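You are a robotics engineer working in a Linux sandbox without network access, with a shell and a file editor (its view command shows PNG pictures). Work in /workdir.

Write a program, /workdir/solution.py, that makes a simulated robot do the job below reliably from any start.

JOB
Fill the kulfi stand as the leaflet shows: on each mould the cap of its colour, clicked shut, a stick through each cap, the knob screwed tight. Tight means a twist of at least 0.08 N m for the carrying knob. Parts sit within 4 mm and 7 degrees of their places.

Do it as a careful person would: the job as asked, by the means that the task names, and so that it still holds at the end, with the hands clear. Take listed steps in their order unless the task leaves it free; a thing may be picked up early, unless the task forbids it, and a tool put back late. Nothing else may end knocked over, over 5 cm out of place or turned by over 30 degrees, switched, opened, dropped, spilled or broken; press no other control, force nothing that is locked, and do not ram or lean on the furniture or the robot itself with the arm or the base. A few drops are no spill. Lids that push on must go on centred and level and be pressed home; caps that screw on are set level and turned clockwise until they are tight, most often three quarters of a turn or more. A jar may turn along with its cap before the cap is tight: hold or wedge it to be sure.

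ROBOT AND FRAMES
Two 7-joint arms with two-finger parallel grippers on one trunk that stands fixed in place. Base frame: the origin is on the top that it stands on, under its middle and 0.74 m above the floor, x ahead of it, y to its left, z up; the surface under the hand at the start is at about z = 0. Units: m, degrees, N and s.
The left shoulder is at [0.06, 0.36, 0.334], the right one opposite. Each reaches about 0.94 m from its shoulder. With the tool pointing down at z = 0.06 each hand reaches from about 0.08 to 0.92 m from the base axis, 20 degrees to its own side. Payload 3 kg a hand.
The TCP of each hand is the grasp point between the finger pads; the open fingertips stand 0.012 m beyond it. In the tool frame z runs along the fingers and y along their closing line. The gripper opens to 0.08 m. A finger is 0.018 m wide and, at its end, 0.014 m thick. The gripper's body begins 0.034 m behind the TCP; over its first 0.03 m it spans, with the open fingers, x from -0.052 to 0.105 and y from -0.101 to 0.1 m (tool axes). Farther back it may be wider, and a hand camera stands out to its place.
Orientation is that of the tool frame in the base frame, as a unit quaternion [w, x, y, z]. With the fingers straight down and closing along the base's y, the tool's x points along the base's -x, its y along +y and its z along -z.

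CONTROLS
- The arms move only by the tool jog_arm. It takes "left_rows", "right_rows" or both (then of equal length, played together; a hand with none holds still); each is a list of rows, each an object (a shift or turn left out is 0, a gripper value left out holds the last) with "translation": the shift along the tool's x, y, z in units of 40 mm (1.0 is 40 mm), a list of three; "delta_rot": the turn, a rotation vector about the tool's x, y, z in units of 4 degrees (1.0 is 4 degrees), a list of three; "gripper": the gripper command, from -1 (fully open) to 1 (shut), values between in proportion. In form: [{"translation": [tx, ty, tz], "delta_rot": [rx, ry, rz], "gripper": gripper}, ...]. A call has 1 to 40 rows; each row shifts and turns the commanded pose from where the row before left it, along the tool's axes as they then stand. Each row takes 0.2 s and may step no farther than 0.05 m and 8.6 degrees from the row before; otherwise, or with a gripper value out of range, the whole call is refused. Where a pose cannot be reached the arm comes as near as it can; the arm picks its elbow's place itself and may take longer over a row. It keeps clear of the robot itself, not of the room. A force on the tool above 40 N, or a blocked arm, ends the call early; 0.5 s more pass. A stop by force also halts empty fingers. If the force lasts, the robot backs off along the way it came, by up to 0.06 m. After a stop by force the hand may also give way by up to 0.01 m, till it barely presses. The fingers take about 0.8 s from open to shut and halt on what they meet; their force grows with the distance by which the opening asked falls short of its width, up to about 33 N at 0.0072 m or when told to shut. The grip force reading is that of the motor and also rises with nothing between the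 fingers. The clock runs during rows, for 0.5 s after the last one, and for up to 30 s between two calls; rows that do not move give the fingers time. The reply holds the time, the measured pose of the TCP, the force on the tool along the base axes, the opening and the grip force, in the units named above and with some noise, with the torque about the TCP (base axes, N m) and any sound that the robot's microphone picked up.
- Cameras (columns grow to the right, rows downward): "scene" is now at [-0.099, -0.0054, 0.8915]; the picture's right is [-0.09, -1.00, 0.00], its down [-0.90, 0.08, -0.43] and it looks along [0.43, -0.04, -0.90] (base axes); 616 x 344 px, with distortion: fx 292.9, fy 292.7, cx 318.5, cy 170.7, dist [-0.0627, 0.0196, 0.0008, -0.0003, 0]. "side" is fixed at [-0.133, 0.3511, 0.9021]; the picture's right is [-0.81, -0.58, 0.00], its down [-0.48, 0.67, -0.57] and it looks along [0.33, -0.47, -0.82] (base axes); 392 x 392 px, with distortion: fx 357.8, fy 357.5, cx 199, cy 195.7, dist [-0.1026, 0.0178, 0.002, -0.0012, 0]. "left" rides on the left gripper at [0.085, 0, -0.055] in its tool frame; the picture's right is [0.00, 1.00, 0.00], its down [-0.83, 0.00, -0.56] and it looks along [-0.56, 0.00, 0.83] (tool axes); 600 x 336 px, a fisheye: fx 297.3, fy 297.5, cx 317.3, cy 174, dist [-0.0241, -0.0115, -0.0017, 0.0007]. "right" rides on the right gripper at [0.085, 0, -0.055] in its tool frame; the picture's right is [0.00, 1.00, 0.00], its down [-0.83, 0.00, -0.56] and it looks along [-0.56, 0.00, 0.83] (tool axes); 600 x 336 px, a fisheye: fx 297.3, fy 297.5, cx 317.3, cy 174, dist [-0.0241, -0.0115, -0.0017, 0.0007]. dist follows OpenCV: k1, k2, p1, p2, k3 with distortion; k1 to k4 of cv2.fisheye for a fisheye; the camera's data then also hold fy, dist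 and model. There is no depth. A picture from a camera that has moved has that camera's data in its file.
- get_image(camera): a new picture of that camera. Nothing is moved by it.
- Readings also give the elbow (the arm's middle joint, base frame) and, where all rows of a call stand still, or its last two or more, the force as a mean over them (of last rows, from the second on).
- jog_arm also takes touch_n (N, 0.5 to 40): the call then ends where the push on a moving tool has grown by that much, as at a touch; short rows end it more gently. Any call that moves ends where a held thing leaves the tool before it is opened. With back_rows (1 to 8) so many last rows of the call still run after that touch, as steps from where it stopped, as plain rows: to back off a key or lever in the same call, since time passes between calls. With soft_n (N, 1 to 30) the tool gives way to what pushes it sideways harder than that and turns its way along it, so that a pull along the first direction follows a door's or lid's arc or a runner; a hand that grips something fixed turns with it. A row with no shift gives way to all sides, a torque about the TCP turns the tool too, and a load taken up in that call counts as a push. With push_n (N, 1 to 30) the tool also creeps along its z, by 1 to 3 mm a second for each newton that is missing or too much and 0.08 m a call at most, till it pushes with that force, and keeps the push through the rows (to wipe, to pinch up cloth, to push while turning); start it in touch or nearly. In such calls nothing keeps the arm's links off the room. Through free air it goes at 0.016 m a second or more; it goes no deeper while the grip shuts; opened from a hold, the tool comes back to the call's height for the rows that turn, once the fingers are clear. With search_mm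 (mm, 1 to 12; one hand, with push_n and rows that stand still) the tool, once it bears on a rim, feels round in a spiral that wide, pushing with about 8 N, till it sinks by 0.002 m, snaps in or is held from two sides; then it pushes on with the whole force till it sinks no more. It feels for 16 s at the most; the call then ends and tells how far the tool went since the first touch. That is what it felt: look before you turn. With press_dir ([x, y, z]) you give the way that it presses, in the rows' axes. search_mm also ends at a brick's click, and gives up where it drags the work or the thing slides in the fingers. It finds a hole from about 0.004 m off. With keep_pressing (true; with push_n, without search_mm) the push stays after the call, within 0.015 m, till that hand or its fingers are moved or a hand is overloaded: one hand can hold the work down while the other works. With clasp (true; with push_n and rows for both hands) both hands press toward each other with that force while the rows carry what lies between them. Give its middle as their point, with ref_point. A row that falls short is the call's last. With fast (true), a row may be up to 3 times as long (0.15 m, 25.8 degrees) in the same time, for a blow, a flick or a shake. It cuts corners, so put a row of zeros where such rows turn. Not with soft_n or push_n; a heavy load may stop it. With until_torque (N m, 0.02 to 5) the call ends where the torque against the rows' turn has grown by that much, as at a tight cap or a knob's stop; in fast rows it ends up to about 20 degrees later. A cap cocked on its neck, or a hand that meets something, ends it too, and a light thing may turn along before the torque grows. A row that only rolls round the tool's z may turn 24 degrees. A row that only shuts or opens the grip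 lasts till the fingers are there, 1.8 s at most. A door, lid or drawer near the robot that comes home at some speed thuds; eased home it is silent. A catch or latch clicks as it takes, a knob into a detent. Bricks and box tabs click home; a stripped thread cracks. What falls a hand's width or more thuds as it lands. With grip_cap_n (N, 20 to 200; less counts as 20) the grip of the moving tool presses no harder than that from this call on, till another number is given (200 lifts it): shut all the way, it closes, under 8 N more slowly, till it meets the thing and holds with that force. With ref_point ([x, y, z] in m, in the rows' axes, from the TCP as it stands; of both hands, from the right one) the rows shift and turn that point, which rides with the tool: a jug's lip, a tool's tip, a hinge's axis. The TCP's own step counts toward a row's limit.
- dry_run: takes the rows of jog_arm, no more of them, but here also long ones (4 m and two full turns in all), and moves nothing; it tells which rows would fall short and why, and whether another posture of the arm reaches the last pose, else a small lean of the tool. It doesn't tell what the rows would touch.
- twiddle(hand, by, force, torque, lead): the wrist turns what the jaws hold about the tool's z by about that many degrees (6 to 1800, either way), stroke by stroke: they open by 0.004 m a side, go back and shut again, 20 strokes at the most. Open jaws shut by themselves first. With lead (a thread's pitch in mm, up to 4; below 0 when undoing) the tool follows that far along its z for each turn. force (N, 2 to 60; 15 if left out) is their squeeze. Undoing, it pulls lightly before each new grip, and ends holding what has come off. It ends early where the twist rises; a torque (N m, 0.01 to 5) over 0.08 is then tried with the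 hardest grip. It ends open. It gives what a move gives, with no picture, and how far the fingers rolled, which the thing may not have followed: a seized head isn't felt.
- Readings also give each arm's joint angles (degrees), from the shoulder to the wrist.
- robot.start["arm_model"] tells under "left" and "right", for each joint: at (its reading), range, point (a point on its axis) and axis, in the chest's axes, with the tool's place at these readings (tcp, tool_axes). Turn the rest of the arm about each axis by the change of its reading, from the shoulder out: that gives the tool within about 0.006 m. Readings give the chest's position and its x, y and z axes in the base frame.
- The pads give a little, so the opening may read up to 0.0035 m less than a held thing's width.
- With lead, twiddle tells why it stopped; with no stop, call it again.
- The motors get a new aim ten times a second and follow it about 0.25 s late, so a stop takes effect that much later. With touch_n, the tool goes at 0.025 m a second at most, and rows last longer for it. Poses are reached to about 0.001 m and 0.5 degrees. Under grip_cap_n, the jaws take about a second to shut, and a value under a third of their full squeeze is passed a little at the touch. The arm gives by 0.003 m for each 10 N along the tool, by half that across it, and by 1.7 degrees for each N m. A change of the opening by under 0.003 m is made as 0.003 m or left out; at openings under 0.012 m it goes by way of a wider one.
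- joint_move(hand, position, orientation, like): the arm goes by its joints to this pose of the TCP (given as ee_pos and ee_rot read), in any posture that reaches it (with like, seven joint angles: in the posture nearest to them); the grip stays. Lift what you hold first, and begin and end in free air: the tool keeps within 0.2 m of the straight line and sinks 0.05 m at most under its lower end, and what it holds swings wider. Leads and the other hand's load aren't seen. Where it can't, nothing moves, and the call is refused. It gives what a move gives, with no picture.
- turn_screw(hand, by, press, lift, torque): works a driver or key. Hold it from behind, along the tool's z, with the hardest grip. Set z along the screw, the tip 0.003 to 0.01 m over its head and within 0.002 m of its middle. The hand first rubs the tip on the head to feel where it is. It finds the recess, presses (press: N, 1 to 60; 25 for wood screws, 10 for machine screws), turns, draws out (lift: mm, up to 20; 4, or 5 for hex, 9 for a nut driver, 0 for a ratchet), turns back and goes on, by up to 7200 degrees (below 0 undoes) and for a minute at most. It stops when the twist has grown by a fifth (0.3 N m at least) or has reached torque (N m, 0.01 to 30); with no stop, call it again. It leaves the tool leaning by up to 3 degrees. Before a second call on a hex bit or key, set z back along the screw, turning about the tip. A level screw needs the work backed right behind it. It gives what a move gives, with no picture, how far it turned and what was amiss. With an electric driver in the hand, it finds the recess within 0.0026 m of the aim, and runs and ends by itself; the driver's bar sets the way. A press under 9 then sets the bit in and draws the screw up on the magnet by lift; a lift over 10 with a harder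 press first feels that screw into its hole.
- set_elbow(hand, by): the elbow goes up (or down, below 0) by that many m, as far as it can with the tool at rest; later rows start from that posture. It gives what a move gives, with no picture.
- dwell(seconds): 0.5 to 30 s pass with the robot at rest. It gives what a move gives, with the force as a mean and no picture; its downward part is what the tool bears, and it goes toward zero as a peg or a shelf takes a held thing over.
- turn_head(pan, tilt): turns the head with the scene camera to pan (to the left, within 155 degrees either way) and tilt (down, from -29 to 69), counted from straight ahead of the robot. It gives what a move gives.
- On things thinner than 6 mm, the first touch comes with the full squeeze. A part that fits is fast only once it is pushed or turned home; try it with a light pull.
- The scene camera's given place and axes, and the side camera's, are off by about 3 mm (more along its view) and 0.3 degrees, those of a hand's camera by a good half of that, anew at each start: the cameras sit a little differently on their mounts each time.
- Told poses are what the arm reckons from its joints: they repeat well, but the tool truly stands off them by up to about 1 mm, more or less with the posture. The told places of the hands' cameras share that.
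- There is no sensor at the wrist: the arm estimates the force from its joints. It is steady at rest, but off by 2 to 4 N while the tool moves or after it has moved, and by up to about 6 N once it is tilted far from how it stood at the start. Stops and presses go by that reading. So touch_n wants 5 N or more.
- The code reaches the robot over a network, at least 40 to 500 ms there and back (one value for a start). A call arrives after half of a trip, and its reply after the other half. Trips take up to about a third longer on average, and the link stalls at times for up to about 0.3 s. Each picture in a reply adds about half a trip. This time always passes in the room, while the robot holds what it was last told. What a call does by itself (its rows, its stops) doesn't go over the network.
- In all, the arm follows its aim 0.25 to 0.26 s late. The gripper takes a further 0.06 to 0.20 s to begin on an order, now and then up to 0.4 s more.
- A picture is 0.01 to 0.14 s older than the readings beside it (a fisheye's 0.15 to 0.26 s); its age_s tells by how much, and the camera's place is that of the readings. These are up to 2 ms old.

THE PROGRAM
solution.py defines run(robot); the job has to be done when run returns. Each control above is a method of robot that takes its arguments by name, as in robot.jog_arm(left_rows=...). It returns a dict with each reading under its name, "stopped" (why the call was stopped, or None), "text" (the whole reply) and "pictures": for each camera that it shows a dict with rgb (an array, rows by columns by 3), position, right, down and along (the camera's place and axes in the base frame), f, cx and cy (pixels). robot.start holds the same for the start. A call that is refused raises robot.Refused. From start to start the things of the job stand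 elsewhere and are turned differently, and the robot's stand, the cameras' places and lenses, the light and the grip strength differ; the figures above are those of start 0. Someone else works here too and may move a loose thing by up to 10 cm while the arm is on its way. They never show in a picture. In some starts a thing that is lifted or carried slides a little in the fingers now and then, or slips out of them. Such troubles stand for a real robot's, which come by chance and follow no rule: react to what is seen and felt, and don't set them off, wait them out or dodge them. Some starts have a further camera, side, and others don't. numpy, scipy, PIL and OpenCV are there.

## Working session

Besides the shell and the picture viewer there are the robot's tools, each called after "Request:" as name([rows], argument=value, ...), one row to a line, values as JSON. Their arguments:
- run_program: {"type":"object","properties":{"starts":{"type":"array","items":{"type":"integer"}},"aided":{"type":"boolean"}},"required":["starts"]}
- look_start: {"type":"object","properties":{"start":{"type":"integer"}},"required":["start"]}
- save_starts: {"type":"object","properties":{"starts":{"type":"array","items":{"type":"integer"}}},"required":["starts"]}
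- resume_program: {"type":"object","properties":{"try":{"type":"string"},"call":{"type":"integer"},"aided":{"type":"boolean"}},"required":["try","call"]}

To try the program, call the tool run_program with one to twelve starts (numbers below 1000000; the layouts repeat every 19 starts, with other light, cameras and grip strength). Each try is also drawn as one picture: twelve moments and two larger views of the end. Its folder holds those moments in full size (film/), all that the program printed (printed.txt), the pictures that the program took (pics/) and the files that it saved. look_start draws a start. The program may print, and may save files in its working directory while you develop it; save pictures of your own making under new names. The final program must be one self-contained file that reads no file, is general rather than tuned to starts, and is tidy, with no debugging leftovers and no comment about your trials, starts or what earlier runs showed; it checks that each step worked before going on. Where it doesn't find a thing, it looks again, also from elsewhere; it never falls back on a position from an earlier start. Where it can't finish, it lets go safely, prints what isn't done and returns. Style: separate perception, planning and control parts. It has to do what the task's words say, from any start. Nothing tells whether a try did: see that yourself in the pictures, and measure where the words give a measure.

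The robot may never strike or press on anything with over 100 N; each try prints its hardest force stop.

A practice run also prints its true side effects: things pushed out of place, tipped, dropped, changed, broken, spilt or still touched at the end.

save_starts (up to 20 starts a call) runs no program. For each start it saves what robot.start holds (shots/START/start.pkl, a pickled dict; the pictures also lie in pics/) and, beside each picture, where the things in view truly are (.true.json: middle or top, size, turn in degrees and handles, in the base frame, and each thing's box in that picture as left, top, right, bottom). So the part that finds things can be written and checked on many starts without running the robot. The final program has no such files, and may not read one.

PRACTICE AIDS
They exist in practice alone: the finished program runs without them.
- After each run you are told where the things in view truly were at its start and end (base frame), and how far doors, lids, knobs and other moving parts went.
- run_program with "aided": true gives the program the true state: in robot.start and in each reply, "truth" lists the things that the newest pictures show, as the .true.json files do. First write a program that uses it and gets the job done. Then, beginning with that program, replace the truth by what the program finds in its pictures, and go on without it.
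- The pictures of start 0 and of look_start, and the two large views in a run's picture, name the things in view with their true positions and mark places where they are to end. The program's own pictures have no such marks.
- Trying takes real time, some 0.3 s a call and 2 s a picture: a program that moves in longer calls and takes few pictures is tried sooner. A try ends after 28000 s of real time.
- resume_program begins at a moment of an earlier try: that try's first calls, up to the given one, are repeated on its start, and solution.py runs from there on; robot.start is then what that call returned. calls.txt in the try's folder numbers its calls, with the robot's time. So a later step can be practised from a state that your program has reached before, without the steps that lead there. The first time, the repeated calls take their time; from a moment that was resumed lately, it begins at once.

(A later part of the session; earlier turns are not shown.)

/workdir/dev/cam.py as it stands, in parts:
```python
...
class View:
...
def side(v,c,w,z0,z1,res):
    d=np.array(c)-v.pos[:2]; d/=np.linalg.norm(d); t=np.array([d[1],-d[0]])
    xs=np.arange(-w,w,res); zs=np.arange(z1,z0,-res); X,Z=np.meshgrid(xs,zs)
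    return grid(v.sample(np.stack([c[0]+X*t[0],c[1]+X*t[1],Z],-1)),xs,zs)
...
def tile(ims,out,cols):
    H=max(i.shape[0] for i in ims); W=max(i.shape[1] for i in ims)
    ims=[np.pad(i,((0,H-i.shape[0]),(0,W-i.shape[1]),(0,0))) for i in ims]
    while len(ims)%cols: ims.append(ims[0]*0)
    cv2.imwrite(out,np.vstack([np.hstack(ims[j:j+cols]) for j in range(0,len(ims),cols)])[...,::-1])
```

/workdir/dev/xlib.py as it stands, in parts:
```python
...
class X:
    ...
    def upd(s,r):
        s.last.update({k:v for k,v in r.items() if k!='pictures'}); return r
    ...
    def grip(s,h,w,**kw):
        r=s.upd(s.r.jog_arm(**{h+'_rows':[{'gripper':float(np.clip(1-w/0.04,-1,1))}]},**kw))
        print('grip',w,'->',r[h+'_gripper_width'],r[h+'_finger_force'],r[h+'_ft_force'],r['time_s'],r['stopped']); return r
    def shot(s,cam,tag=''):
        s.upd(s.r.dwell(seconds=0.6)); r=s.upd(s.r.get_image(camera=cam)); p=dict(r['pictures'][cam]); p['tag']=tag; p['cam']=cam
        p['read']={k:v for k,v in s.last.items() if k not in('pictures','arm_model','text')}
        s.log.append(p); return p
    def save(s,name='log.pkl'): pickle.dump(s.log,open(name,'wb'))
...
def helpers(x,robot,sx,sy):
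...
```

```bash
cd /workdir; ls; ls dev runs; cat dev/xlib.py; cat dev/kin.py; cat dev/e6.py
```

```text
dev
pics
runs
shots
solution.py
start0
dev:
a.png
b.png
cam.py
dims.py
dims2.py
dims3.py
e1.py
e2.py
e3.py
e4.py
e5.py
e6.py
fing.py
fing2.py
kin.py
logsheet.py
mont.py
mont0.png
mont12.png
mont18.png
mont2.py
mont6.png
mont_left0.png
mont_left12.png
mont_right0.png
mont_right12.png
par0.pkl
sheet.py
tab.py
xlib.py

runs:
002_start7
003_start0
004_start0
005_start0
006_start0
007_start0
008_start0
import numpy as np, pickle, time, os
from scipy.spatial.transform import Rotation as Rot
np.set_printoptions(precision=4,suppress=True,linewidth=200)
DOWN=np.diag([-1.,1.,-1.])
def orient(yaw,pitch=0.,roll=0.):
    return Rot.from_euler('z',yaw,degrees=True).as_matrix()@DOWN@Rot.from_euler('yx',[pitch,roll],degrees=True).as_matrix()
def q2m(q): return Rot.from_quat([q[1],q[2],q[3],q[0]]).as_matrix()
class X:
    def __init__(s,robot):
        s.r=robot; s.last=dict(robot.start); s.log=[]; s.yaw={'left':0.,'right':0.}
        for h in s.yaw:
            R=s.pose(h)[1]; s.yaw[h]=float(np.degrees(np.arctan2(-R[1,0],-R[0,0])))
    def upd(s,r):
        s.last.update({k:v for k,v in r.items() if k!='pictures'}); return r
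    def pose(s,h): return np.array(s.last[h+'_ee_pos']),q2m(s.last[h+'_ee_rot'])
    def rows(s,h,p,yaw,pitch,roll,step,g):
        p0,R0=s.pose(h); p=np.array(p,float)
        y0=s.yaw[h]
        T0=(orient(y0).T@R0); T1=orient(yaw).T@orient(yaw,pitch,roll)
        dv=Rot.from_matrix(T0.T@T1).as_rotvec()
        n=int(max(1,np.ceil(np.linalg.norm(p-p0)/step),np.ceil((abs(yaw-y0)+np.degrees(np.linalg.norm(dv)))/8.0)))
        rows=[];pp,RR=p0,R0
        for i in range(1,n+1):
            t=i/n
            pn=p0+(p-p0)*t; Rn=orient(y0+(yaw-y0)*t)@T0@Rot.from_rotvec(dv*t).as_matrix()
            row={'translation':list(map(float,RR.T@(pn-pp)/0.04)),'delta_rot':list(map(float,np.degrees(Rot.from_matrix(RR.T@Rn).as_rotvec())/4))}
            if g is not None: row['gripper']=float(g)
            rows.append(row); pp,RR=pn,Rn
        return rows
    def move(s,h,p,yaw=None,pitch=0.,roll=0.,step=0.04,g=None,quiet=False,**kw):
        if yaw is None: yaw=s.yaw[h]
        rows=s.rows(h,p,yaw,pitch,roll,step,g)
        for i in range(0,len(rows),40):
            r=s.upd(s.r.jog_arm(**{h+'_rows':rows[i:i+40]},**kw))
            if r['stopped']: break
        s.yaw[h]=yaw
        pe,Re=s.pose(h)
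        if not quiet: print('move',h,np.array(p),round(yaw,1),pitch,'t',r['time_s'],'err mm',(pe-p)*1000,'deg',np.degrees(Rot.from_matrix(Re@orient(yaw,pitch,roll).T).as_rotvec()).round(2),'F',r[h+'_ft_force'],'w',r[h+'_gripper_width'],'q',r[h+'_joint angles'],r['stopped'],list(r.get('pictures',{})))
        return r
    def grip(s,h,w,**kw):
        r=s.upd(s.r.jog_arm(**{h+'_rows':[{'gripper':float(np.clip(1-w/0.04,-1,1))}]},**kw))
        print('grip',w,'->',r[h+'_gripper_width'],r[h+'_finger_force'],r[h+'_ft_force'],r['time_s'],r['stopped']); return r
    def shot(s,cam,tag=''):
        s.upd(s.r.dwell(seconds=0.6)); r=s.upd(s.r.get_image(camera=cam)); p=dict(r['pictures'][cam]); p['tag']=tag; p['cam']=cam
        p['read']={k:v for k,v in s.last.items() if k not in('pictures','arm_model','text')}
        s.log.append(p); return p
    def save(s,name='log.pkl'): pickle.dump(s.log,open(name,'wb'))
def truth(robot,name): return [t for t in robot.start['truth'] if name in t['name']]
def helpers(x,robot,sx,sy):
    def show(h,r,tag):
        extra=[l[:110] for l in r['text'].split('\n') if not l.startswith(('left_','right_','time_s','chest','head','left joints','right joints'))]
        R=x.pose(h)[1]
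        print(tag,'t',r['time_s'],r[h+'_ee_pos'],'yaw %.0f'%np.degrees(np.arctan2(-R[1,0],-R[0,0])),'F',r[h+'_ft_force'],'Tz',r[h+'_torque'][2],'w',r[h+'_gripper_width'],r[h+'_finger_force'],extra)
    def go(h,p,yaw,tag=None,**kw):
        r=x.move(h,p,yaw,quiet=True,**kw)
        if tag: show(h,r,tag)
        return r
    def tr(h,*names):
        x.shot(h)
        for t in x.last['truth']:
            if any(n in t['name'] for n in names) and np.hypot(t['centre'][0]-sx,t['centre'][1]-sy)<0.1: print('   truth',len(x.log)-1,[v for k,v in t.items() if k not in('box','size')])
    def push(h,n,k=8,**kw): show(h,x.upd(robot.jog_arm(**{h+'_rows':[{}]*k},push_n=n,**kw)),f'push {n} {kw}')
    def sync(h):
        R=x.pose(h)[1]; q=x.last[h+'_joint angles']; g=(q[0]+q[2]-q[6])*(1 if h=='right' else -1); y=np.degrees(np.arctan2(-R[1,0],-R[0,0])); x.yaw[h]=float(y+360*round((g-y)/360))
    return show,go,tr,push,sync
import numpy as np, pickle
from scipy.spatial.transform import Rotation as Rot
class Kin:
    def __init__(s,m,chest):
        s.at=np.array(m['at']); s.rng=np.array(m['range']); s.pt=np.array(m['point'])+chest; s.ax=np.array(m['axis']); s.ax/=np.linalg.norm(s.ax,axis=1)[:,None]
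        s.tcp=np.array(m['tcp'])+chest; s.R=np.array(m['tool_axes']).T
    def fk(s,q,full=False):
        R=np.eye(3); t=np.zeros(3); pts=[]; axs=[]
        for i in range(7):
            pts.append(R@s.pt[i]+t); axs.append(R@s.ax[i])
            Ri=Rot.from_rotvec(s.ax[i]*np.radians(q[i]-s.at[i])).as_matrix()
            t=t+R@(s.pt[i]-Ri@s.pt[i]); R=R@Ri
        p=R@s.tcp+t
        if full: return p,R@s.R,np.array(pts),np.array(axs)
        return p,R@s.R
    def jac(s,q):
        p,R,pts,axs=s.fk(q,True)
        return p,R,np.vstack([np.cross(axs,p-pts).T,axs.T])
    def ik(s,q,p,R,it=60,margin=0.,wrot=1.0):
        q=np.array(q,float); lo,hi=s.rng[:,0]+margin,s.rng[:,1]-margin
        for _ in range(it):
            pp,RR,J=s.jac(q); e=np.r_[p-pp,Rot.from_matrix(R@RR.T).as_rotvec()]
            if np.abs(e).max()<1e-4: return q,True
            free=np.ones(7,bool)
            for _ in range(3):
                Jf=J*free; dq=np.degrees(Jf.T@np.linalg.solve(Jf@Jf.T+1e-5*np.eye(6),e))
                bad=((q<=lo)&(dq<0))|((q>=hi)&(dq>0))
                if not bad.any(): break
                free&=~bad
            dq*=min(1,15/np.abs(dq).max()); q=np.clip(q+dq,lo,hi)
        return q,False
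def run(robot):
    x=X(robot); sx,sy=0.3416,-0.0775; a=np.radians(172.4); rx,ry=0.2785,-0.0692; print(list(robot.start))
    show,go,tr,push,sync=helpers(x,robot,sx,sy); h='right'
    try:
        go(h,[sx,sy,0.19],0); go(h,[sx,sy,0.19],120);go(h,[sx,sy,0.18],120,'hover');tr(h)
        go(h,[sx,sy,0.15],120,'touch',step=0.001,touch_n=5); tr(h)
        push(h,6); push(h,8,search_mm=3); tr(h)
        for i in range(2):
            show(h,x.upd(robot.jog_arm(right_rows=[{'delta_rot':[0,0,2]}]*11,push_n=6,until_torque=0.15)),'turn'); tr(h,'stand')
        for i in range(4):
            r=x.upd(robot.twiddle(hand=h,by=360,force=20,torque=0.12,lead=1.25)); show(h,r,'twiddle'); tr(h,'stand')
        sync(h); print(x.yaw, x.last['right_joint angles'])
        x.grip(h,0.06); go(h,[sx,sy,0.23],x.yaw[h]); go(h,[sx,sy,0.23],0); x.shot(h)
        go(h,[0.432,-0.341,0.22],90,g=0.25); go(h,[0.432,-0.341,0.17],90);go(h,[0.432,-0.341,0.17],90); x.shot(h); go(h,[0.432,-0.341,0.138],90,'at stick',step=0.01); x.grip(h,0); x.shot(h)
        go(h,[0.432,-0.341,0.2],90,'lifted',step=0.01); go(h,[0.432,-0.341,0.31],90); go(h,[rx,ry,0.31],-7.6); go(h,[rx,ry,0.26],-7.6);go(h,[rx,ry,0.26],-7.6,'hover'); tr(h,'stick')
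        go(h,[rx,ry,0.22],-7.6,'touch',step=0.002,touch_n=6); tr(h,'stick')
        for z in(0.2,0.18,0.16,0.13):
            go(h,[rx,ry,z],-7.6,'down',step=0.004,touch_n=10)
        tr(h,'stick'); x.grip(h,0.03); go(h,[rx,ry,0.24],-7.6); tr(h,'stick','yellow','mango','stand')
    finally:
        x.save()
```

```bash
cd /workdir; cat dev/cam.py dev/logsheet.py dev/dims.py; cat runs/008_start0/printed.txt | cut -c1-400 | head -80
```

```text
import numpy as np, cv2, pickle
class View:
    def __init__(s,p):
        s.rgb=np.asarray(p['rgb']); s.pos=np.array(p['position'],float); s.R=np.array([p['right'],p['down'],p['along']],float)
        s.f=np.array([p['f'],p.get('fy',p['f'])]); s.c=np.array([p['cx'],p['cy']]); s.k=np.array(p['dist']); s.fish=p['model']=='fisheye'
    def project(s,P):
        C=(np.asarray(P,float)-s.pos)@s.R.T
        if s.fish:
            r=np.hypot(C[...,0],C[...,1])+1e-12; t=np.arctan2(r,C[...,2]); t2=t*t; k=s.k
            d=t*(1+t2*(k[0]+t2*(k[1]+t2*(k[2]+t2*k[3]))))
            return C[...,:2]*(d/r)[...,None]*s.f+s.c
        x,y=C[...,0]/C[...,2],C[...,1]/C[...,2]; r2=x*x+y*y; k1,k2,p1,p2,k3=s.k; g=1+r2*(k1+r2*(k2+r2*k3))
        return np.stack([x*g+2*p1*x*y+p2*(r2+2*x*x),y*g+p1*(r2+2*y*y)+2*p2*x*y],-1)*s.f+s.c
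    def sample(s,P):
        uv=s.project(P).astype(np.float32); return cv2.remap(s.rgb,uv[...,0],uv[...,1],cv2.INTER_CUBIC)
def grid(im,xs,ys,step=10):
    im=im.copy()
    for a,ax in((xs,0),(ys,1)):
        mm=a*1000
        for v in range(int(np.ceil(mm.min()/step))*step,int(mm.max())+1,step):
            i=int(np.argmin(abs(mm-v)))
            if ax==0: im[::3,i]=(255,0,0); cv2.putText(im,str(v),(i+2,12),0,0.4,(255,255,0),1)
            else: im[i,::3]=(255,0,0); cv2.putText(im,str(v),(2,i-2),0,0.4,(255,255,0),1)
    return im
def side(v,c,w,z0,z1,res):
    d=np.array(c)-v.pos[:2]; d/=np.linalg.norm(d); t=np.array([d[1],-d[0]])
    xs=np.arange(-w,w,res); zs=np.arange(z1,z0,-res); X,Z=np.meshgrid(xs,zs)
    return grid(v.sample(np.stack([c[0]+X*t[0],c[1]+X*t[1],Z],-1)),xs,zs)
def top(v,c,w,z,res):
    xs=np.arange(w,-w,-res); Y,X=np.meshgrid(xs,xs)
    return grid(v.sample(np.stack([c[0]+X,c[1]+Y,0*X+z],-1)),xs,xs)
def tile(ims,out,cols):
    H=max(i.shape[0] for i in ims); W=max(i.shape[1] for i in ims)
    ims=[np.pad(i,((0,H-i.shape[0]),(0,W-i.shape[1]),(0,0))) for i in ims]
    while len(ims)%cols: ims.append(ims[0]*0)
    cv2.imwrite(out,np.vstack([np.hstack(ims[j:j+cols]) for j in range(0,len(ims),cols)])[...,::-1])
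import sys,pickle,glob; sys.path.insert(0,'dev')
from cam import *
L=pickle.load(open(glob.glob(f'runs/{sys.argv[1]}*/log.pkl')[0],'rb')); cols=int(sys.argv[2]); sc=float(sys.argv[3]); ims=[]
for n in sys.argv[4:]:
    im=L[int(n)]['rgb'][::-1,::-1][:,100:470]; im=cv2.resize((255*(im/255)**0.8).astype(np.uint8),None,fx=sc,fy=sc,interpolation=cv2.INTER_CUBIC); cv2.putText(im,n,(5,15),0,0.5,(255,0,0),1); ims.append(im)
tile(ims,'dev/a.png',cols)
import sys; sys.path.insert(0,'dev')
from cam import *
from scipy.spatial.transform import Rotation as Rot
np.set_printoptions(precision=4,suppress=True,linewidth=200)
L=pickle.load(open('runs/005_start0/log.pkl','rb')); L3=pickle.load(open('runs/003_start0/log.pkl','rb'))
def cview(p,m):
    v=View(p); v.pos=v.pos+v.R.T@m[:3]; v.R=Rot.from_rotvec(m[3:]).as_matrix().T@v.R; return v
def search(v,uv,n,reach):
    im=cv2.GaussianBlur(v.rgb.astype(np.float32),(0,0),0.6)
    s=np.arange(-reach-1,reach+1.01,0.25); t=np.stack([-n[:,1],n[:,0]],1)
    prof=0
    for k in(-1,0,1):
        q=(uv[:,None]+s[None,:,None]*n[:,None]+k*t[:,None]).astype(np.float32); prof=prof+cv2.remap(im,q[...,0],q[...,1],cv2.INTER_CUBIC)/3
    g=np.linalg.norm(prof[:,4:]-prof[:,:-4],axis=2); s=s[2:-2]
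    pk=(g[:,1:-1]>=g[:,2:])&(g[:,1:-1]>g[:,:-2]); sc=np.where(pk,np.sqrt(g[:,1:-1])*np.exp(-0.5*(s[1:-1]/reach*1.5)**2),0); i=sc.argmax(1)+1; r=np.arange(len(i))
    a,b,c=g[r,i-1],g[r,i],g[r,i+1]
    return s[i]+0.25*np.clip(0.5*(a-c)/(a-2*b+c-1e-9),-1,1), np.where(sc.max(1)>0,b,0)
def circ(c,r,z,a): return np.stack([c[0]+r*np.cos(a),c[1]+r*np.sin(a),0*a+z],1)
def arc(v,c,side,n):
    b=np.arctan2(v.pos[1]-c[1],v.pos[0]-c[0])
    return {'all':np.linspace(0,2*np.pi,2*n,endpoint=False),'near':b+np.linspace(-1.45,1.45,n),'far':b+np.pi+np.linspace(-1.45,1.45,n)}[side]
def run(pics,par,sig,curves,reaches=(6,4,3,2,2,1.5,1.5),out='dev/a.png',zoom=3):
    names=[k for k in par if sig.get(k,0)>0]; p0=dict(par); S=np.array([sig[k] for k in names])
    def mk(p,par): return cview(p,np.array([par[p['cam'][0]+str(i)] for i in range(6)]))
    for reach in reaches:
        data=[]
        for p in pics:
            v=mk(p,par); cs=curves(par); A=[arc(v,c,side,n) for c,r,z,side,n in cs]
            P=np.vstack([circ(c,r,z,a) for (c,r,z,_,_),a in zip(cs,A)]); P2=np.vstack([circ(c,r,z,a+0.01) for (c,r,z,_,_),a in zip(cs,A)])
            uv=v.project(P); t=v.project(P2)-uv; t/=np.linalg.norm(t,axis=1)[:,None]; n=np.stack([t[:,1],-t[:,0]],1)
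            d,g=search(v,uv,n,reach); w=np.clip((g-2)/8,0,1)*(uv[:,0]>30)*(uv[:,0]<590)*(uv[:,1]>3)*(uv[:,1]<332); data.append((p,A,uv+d[:,None]*n,n,w))
        def res(par):
            cs=curves(par); return np.concatenate([((mk(p,par).project(np.vstack([circ(c,r,z,a) for (c,r,z,_,_),a in zip(cs,A)]))-tg)*n).sum(1) for p,A,tg,n,w in data])
        W=np.concatenate([d[4] for d in data])
        for _ in range(3):
            r=res(par); J=np.stack([(res({**par,k:par[k]+1e-5})-r)/1e-5 for k in names],1); w=W/(1+(r/(0.3*reach))**2)**2/10
            x=np.array([par[k]-p0[k] for k in names]); dx=-np.linalg.solve(J.T@(J*w[:,None])+np.diag(S**-2),J.T@(w*r)+x/S**2)
            for k,d in zip(names,dx): par[k]+=d
    print({k:round(float(par[k])*1000,2) for k in names},'med',np.median(abs(r[W>0.5])))
    ims=[]
    for p,A,tg,n,w in data:
        v=mk(p,par); uv=v.project(np.vstack([circ(c,r,z,a) for (c,r,z,_,_),a in zip(curves(par),A)]))
        lo=np.maximum(uv.min(0)-8,0).astype(int); hi=np.minimum(uv.max(0)+8,[600,336]).astype(int); z=zoom if zoom<50 else zoom/max(hi-lo)
        im=cv2.resize(v.rgb[lo[1]:hi[1],lo[0]:hi[0]],None,fx=z,fy=z,interpolation=cv2.INTER_CUBIC)
        for q in (uv-lo+0.5)*z-0.5: cv2.circle(im,(int(round(q[0])),int(round(q[1]))),1,(255,0,0),-1)
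        ims.append(im)
    return par,ims
mount={f'{h}{i}':0. for h in 'lr' for i in range(6)}; msig={f'{h}{i}':(0.002 if i<3 else 0.003) for h in 'lr' for i in range(6)}
if __name__=='__main__':
    def stand(p):
        c=np.array([p['x'],p['y']]); cs=[(c,p['R'],p['zd'],'all',60),(c,p['R'],0.,'near',40)]
        for k in range(5):
            a=p['yaw']+k*2*np.pi/5; e=c+p['pr']*np.array([np.cos(a),np.sin(a)])
            cs+=[(e,p['ro'],p['zt'],'far',12),(e,p['ro'],p['zb'],'near',12),(e,p['ri'],p['zb'],'far',12),(e,p['rit'],p['zt'],'near',12),(e,p['so'],p['st'],'far',8),(e,p['so'],p['zd'],'near',8),(e,p['si'],p['zd'],'far',8)]
        return cs
    par=dict(mount,x=0.342,y=-0.079,yaw=np.radians(174),R=0.092,zd=0.007,pr=0.064,ro=0.021,zt=0.054,zb=0.046,ri=0.0175,rit=0.019,so=0.0175,st=0.012,si=0.0135)
    sig=dict(msig,x=0.001,y=0.001,yaw=0.05,R=0.00002)
    pics=[L3[i] for i in(2,3,4,5,6,7)]+[L[i] for i in(5,6,7,8,9)]
    par,ims=run(pics,par,sig,stand,(7,7,6,5,4,3))
    par,ims=run(pics,par,{**{k:0.002 for k in par},**sig},stand,(3,3,2,2,2,1.5,1.5,1.5),zoom=560)
    tile([ims[i] for i in(1,2,5,6,7,9)],'dev/a.png',3); pickle.dump(par,open('dev/par0.pkl','wb'))
['stopped', 'text', 'time_s', 'left_ee_pos', 'left_ee_rot', 'left_ft_force', 'left_torque', 'left_gripper_width', 'left_finger_force', 'left_joint angles', 'left_elbow', 'right_ee_pos', 'right_ee_rot', 'right_ft_force', 'right_torque', 'right_gripper_width', 'right_finger_force', 'right_joint angles', 'right_elbow', 'chest position', 'chest axes', 'head pan, tilt', 'taken', 'truth', 'pictures', 'a
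hover t 95.9 [0.3417, -0.0776, 0.18] yaw 120 F [-0.9, -0.1, 1.5] Tz 0.12 w 0.0322 32.8 []
touch t 100.0 [0.3414, -0.0781, 0.1717] yaw 120 F [-1.5, -1.7, 3.1] Tz 0.07 w 0.0322 32.7 ['stopped in row 11 (right hand): the force on the tool changed by as much as was asked; the commanded pose now ']
push 6 {} t 103.5 [0.3414, -0.078, 0.1717] yaw 120 F [-2.0, -2.1, 6.1] Tz 0.08 w 0.0322 32.7 []
push 8 {'search_mm': 3} t 110.2 [0.3435, -0.0809, 0.1659] yaw 120 F [-0.2, 0.4, 2.4] Tz 0.07 w 0.0322 33.6 ['the right tool went since the first touch: [0.0018, -0.0029, -0.0058]', 'stopped in row 8 (right hand): it sank and bears again, or is held from two sides; the commanded pose is now t']
turn t 114.3 [0.3406, -0.0815, 0.1655] yaw 32 F [-10.9, -4.4, 2.5] Tz -0.02 w 0.0322 33.1 []
   truth 3 ['kulfi stand', [0.344, -0.081, 0.074], -168.0, 0, [0.0, 0.147]]
turn t 119.6 [0.3428, -0.0772, 0.1652] yaw -56 F [-4.1, 6.0, 4.8] Tz 0.01 w 0.0322 32.7 []
   truth 4 ['kulfi stand', [0.345, -0.082, 0.074], -167.0, 0, [0.0, 0.147]]
twiddle t 162.2 [0.3448, -0.0814, 0.1654] yaw 124 F [0.5, 0.0, 0.2] Tz 0.02 w 0.0503 0.1 ['fingers rolled: 360.0', 'strokes: 4']
   truth 5 ['kulfi stand', [0.345, -0.082, 0.074], -167.0, 0, [0.0, 0.147]]
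twiddle t 184.4 [0.3449, -0.0816, 0.1651] yaw -56 F [-0.7, -0.2, 1.0] Tz -0.07 w 0.0496 0.2 ['fingers rolled: 360.0', 'strokes: 3']
   truth 6 ['kulfi stand', [0.345, -0.082, 0.074], -167.0, 0, [0.0, 0.147]]
twiddle t 215.1 [0.3449, -0.0819, 0.1639] yaw -56 F [0.3, -0.7, -0.4] Tz -0.07 w 0.0503 0.0 ['fingers rolled: 360.0', 'strokes: 3']
   truth 7 ['kulfi stand', [0.345, -0.082, 0.074], -167.0, 0, [0.0, 0.147]]
twiddle t 245.7 [0.3452, -0.0819, 0.1636] yaw -56 F [-1.0, 0.1, 0.8] Tz -0.05 w 0.0503 0.1 ['fingers rolled: 360.0', 'strokes: 3']
   truth 8 ['kulfi stand', [0.345, -0.082, 0.074], -167.0, 0, [0.0, 0.147]]
{'left': -0.4588221357139698, 'right': -55.79331224621812} [-1.9, -10.0, 48.5, 155.4, 14.1, 32.9, 90.0]
grip 0.06 -> 0.0607 0.0 [-1.0, 0.3, 0.9] 248.0 None
at stick t 259.7 [0.4322, -0.3408, 0.1383] yaw 90 F [-0.2, -1.1, 1.6] Tz -0.06 w 0.0303 0.1 []
grip 0 -> 0.0052 32.7 [-0.3, -1.2, 1.7] 260.9 None
lifted t 264.3 [0.4317, -0.3412, 0.2005] yaw 90 F [-0.9, -0.6, -1.2] Tz -0.04 w 0.0052 33.0 []
hover t 270.7 [0.2785, -0.0681, 0.2605] yaw -8 F [-0.8, -2.3, 2.4] Tz -0.02 w 0.0052 32.8 []
   truth 12 ['bamboo stick', [0.279, -0.069, 0.196], -177.0, 1, [0.126, 0.266]]
touch t 274.5 [0.279, -0.0682, 0.2478] yaw -8 F [0.6, -0.8, 2.3] Tz -0.09 w 0.0052 32.9 ['stopped in row 9 (right hand): the force on the tool changed by as much as was asked; the commanded pose now l']
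   truth 13 ['bamboo stick', [0.28, -0.069, 0.183], -177.0, 1, [0.113, 0.253]]
down t 276.9 [0.2785, -0.0684, 0.2477] yaw -8 F [0.5, 0.3, 1.6] Tz 0.05 w 0.0052 32.6 ['stopped in row 3 (right hand): the force on the tool changed by as much as was asked; the commanded pose now l']
down t 278.0 [0.2788, -0.0687, 0.2473] yaw -8 F [0.2, -1.0, 2.0] Tz -0.06 w 0.0052 32.8 ['stopped in row 3 (right hand): the force on the tool changed by as much as was asked; the commanded pose now l']
down t 279.1 [0.2792, -0.0688, 0.2469] yaw -8 F [-1.9, 0.7, 1.7] Tz 0.0 w 0.0052 33.0 ['stopped in row 3 (right hand): the force on the tool changed by as much as was asked; the commanded pose now l']
down t 280.3 [0.279, -0.0679, 0.2466] yaw -8 F [-1.2, 0.1, 1.1] Tz 0.01 w 0.0052 33.0 ['stopped in row 3 (right hand): the force on the tool changed by as much as was asked; the commanded pose now l']
   truth 14 ['bamboo stick', [0.278, -0.069, 0.183], -176.0, 1, [0.113, 0.253]]
grip 0.03 -> 0.0303 0.1 [-0.5, 0.4, 1.1] 282.8 None
   truth 15 ['kulfi stand', [0.345, -0.082, 0.074], -167.0, 0, [0.0, 0.147]]
   truth 15 ['mango mould', [0.282, -0.077, 0.056], -90.0, 0, [0.012, 0.1]]
   truth 15 ['yellow mould cap', [0.282, -0.077, 0.102], -80.0, 0, [0.09, 0.113]]
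```

```bash
cd /workdir; python3 dev/logsheet.py 008 5 1.1 0 1 2 3 4 5 6 7 8 9; cat runs/008_start0/calls.txt | tail -60 | cut -c1-200; ls runs/008_start0
```

```text
73 97.1 s get_image
74 100.0 s jog_arm
75 101.2 s dwell
76 101.3 s get_image
77 103.5 s jog_arm
78 110.2 s jog_arm
79 111.4 s dwell
80 111.5 s get_image
81 114.3 s jog_arm
82 115.5 s dwell
83 115.6 s get_image
84 119.6 s jog_arm
85 120.8 s dwell
86 120.8 s get_image
87 162.2 s twiddle
88 163.3 s dwell
89 163.4 s get_image
90 184.4 s twiddle
91 185.6 s dwell
92 185.7 s get_image
93 215.1 s twiddle
94 216.3 s dwell
95 216.3 s get_image
96 245.7 s twiddle
97 246.8 s dwell
98 246.9 s get_image
99 248.0 s jog_arm
100 249.0 s jog_arm
101 250.9 s jog_arm
102 252.1 s dwell
103 252.2 s get_image
104 255.2 s jog_arm
105 256.2 s jog_arm
106 257.0 s jog_arm
107 258.2 s dwell
108 258.3 s get_image
109 259.7 s jog_arm
110 260.9 s jog_arm
111 262.1 s dwell
112 262.2 s get_image
113 264.3 s jog_arm
114 265.6 s jog_arm
115 268.9 s jog_arm
116 269.9 s jog_arm
117 270.7 s jog_arm
118 271.9 s dwell
119 271.9 s get_image
120 274.5 s jog_arm
121 275.6 s dwell
122 275.7 s get_image
123 276.9 s jog_arm
124 278.0 s jog_arm
125 279.1 s jog_arm
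126 280.3 s jog_arm
127 281.5 s dwell
128 281.6 s get_image
129 282.8 s jog_arm
130 283.6 s jog_arm
131 284.8 s dwell
132 284.8 s get_image
calls.txt
film
film.png
log.pkl
pics
printed.txt
solution.py
```

View /workdir/dev/a.png

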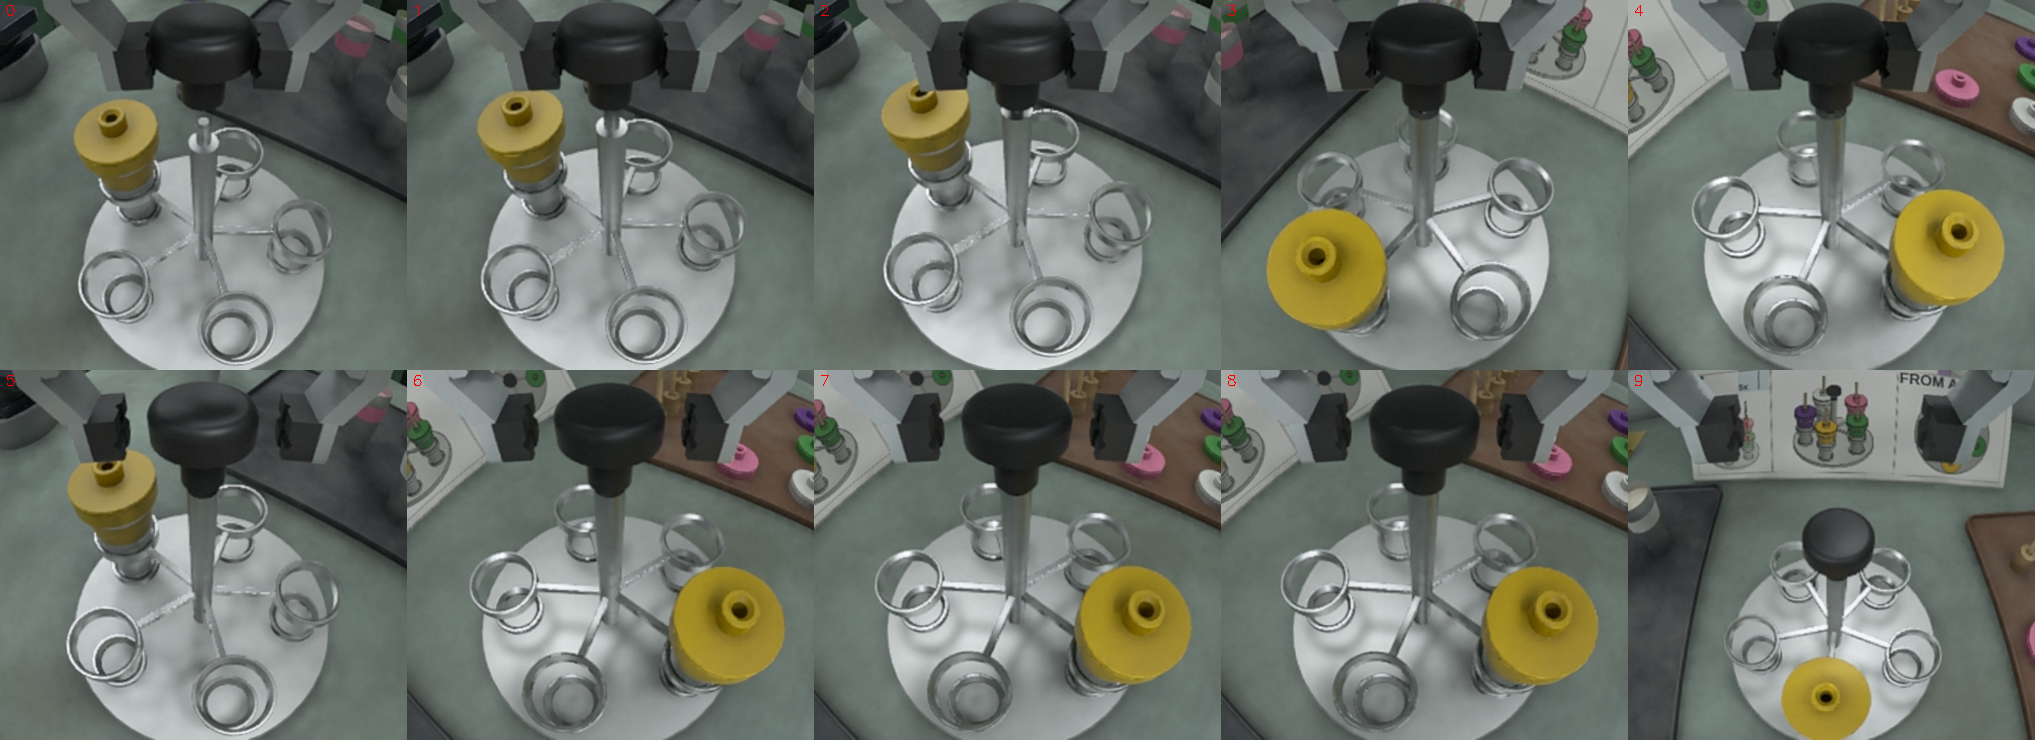

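```bash
cd /workdir; cat > dev/t1.py <<'E'
import sys,pickle; sys.path.insert(0,'dev')
from cam import *
L=pickle.load(open('runs/008_start0/log.pkl','rb'))
ims=[]
for i in range(0,9):
    v=View(L[i]); c=L[i]['read']['right_ee_pos'][:2]
    v.rgb=(255*(v.rgb/255)**0.6).astype(np.uint8)
    ims.append(side(v,c,0.02,0.115,0.185,0.00012))
tile(ims,'dev/a.png',5)
E
python3 dev/t1.py
```

```text
(no output)
```

View /workdir/dev/a.png

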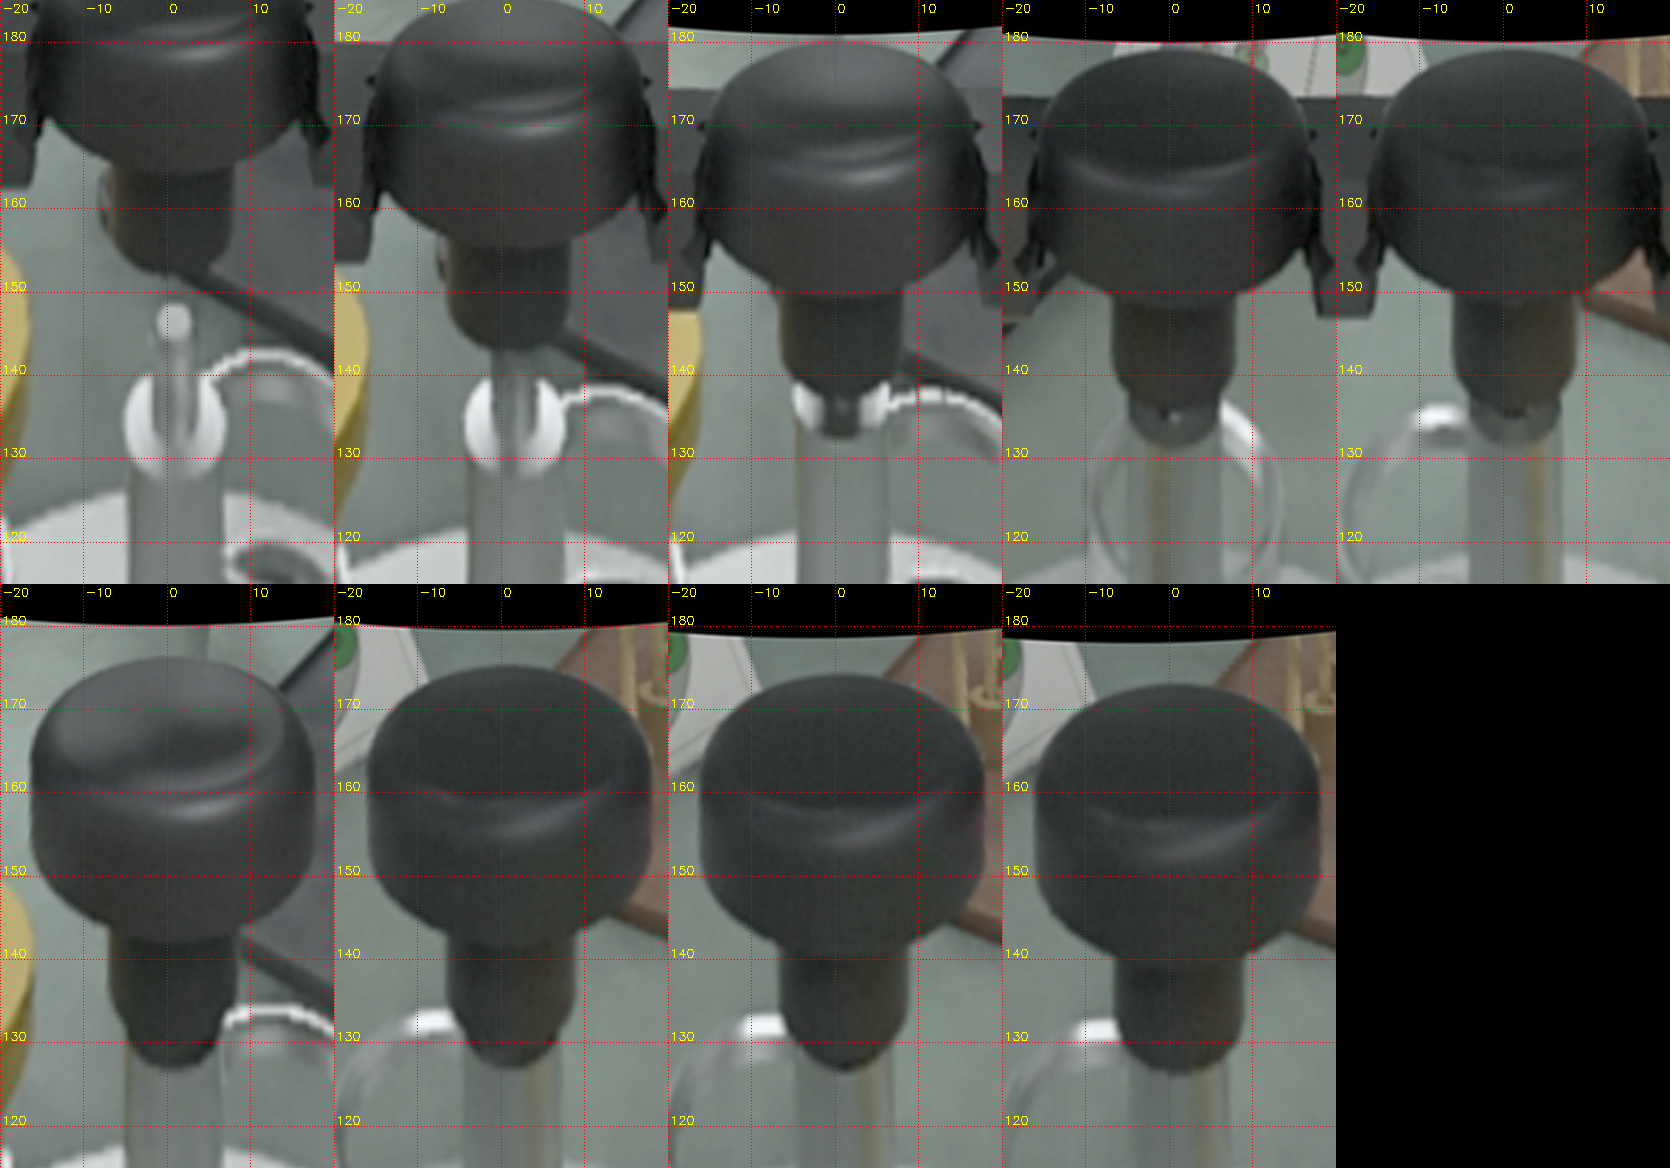

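```bash
cd /workdir; cat > dev/e7.py <<'E'
def run(robot):
    x=X(robot); sx,sy=0.345,-0.082
    show,go,tr,push,sync=helpers(x,robot,sx,sy); h='right'
    try:
        for i in range(4):
            r=x.upd(robot.twiddle(hand=h,by=360,force=20,torque=0.12,lead=1.0)); show(h,r,'twiddle'); print(r['stopped']); tr(h,'stand')
            if r['stopped']: print(r['text']); break
        r=x.upd(robot.twiddle(hand=h,by=120,force=20,torque=0.2,lead=1.0)); show(h,r,'twiddle'); print(r['stopped']); tr(h,'stand')
        sync(h); print(x.yaw, x.last['right_joint angles'])
        x.grip(h,0.06); go(h,[sx,sy,0.23],x.yaw[h]); go(h,[sx,sy,0.23],0); x.shot(h)
        c=[t for t in x.last['truth'] if 'yellow' in t['name']][0]['centre']; rx,ry=c[:2]; print(c)
        go(h,[0.432,-0.341,0.22],90,g=0.25); go(h,[0.432,-0.341,0.17],90);go(h,[0.432,-0.341,0.17],90); x.shot(h); go(h,[0.432,-0.341,0.138],90,'at stick',step=0.01); x.grip(h,0); x.shot(h)
        go(h,[0.432,-0.341,0.2],90,'lifted',step=0.01); go(h,[0.432,-0.341,0.31],90); go(h,[rx,ry,0.31],-7.6); go(h,[rx,ry,0.26],-7.6);go(h,[rx,ry,0.26],-7.6,'hover'); tr(h,'stick')
        go(h,[rx,ry,0.22],-7.6,'touch',step=0.002,touch_n=6); tr(h,'stick')
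        for z in(0.2,0.18,0.16,0.13,0.13):
            go(h,[rx,ry,z],-7.6,'down',step=0.004,touch_n=10); tr(h,'stick')
        x.grip(h,0.03); go(h,[rx,ry,0.24],-7.6); tr(h,'stick','yellow','mango','stand')
    finally:
        x.save()
E
cat dev/xlib.py dev/kin.py dev/e7.py > solution.py
```

```text
(no output)
```

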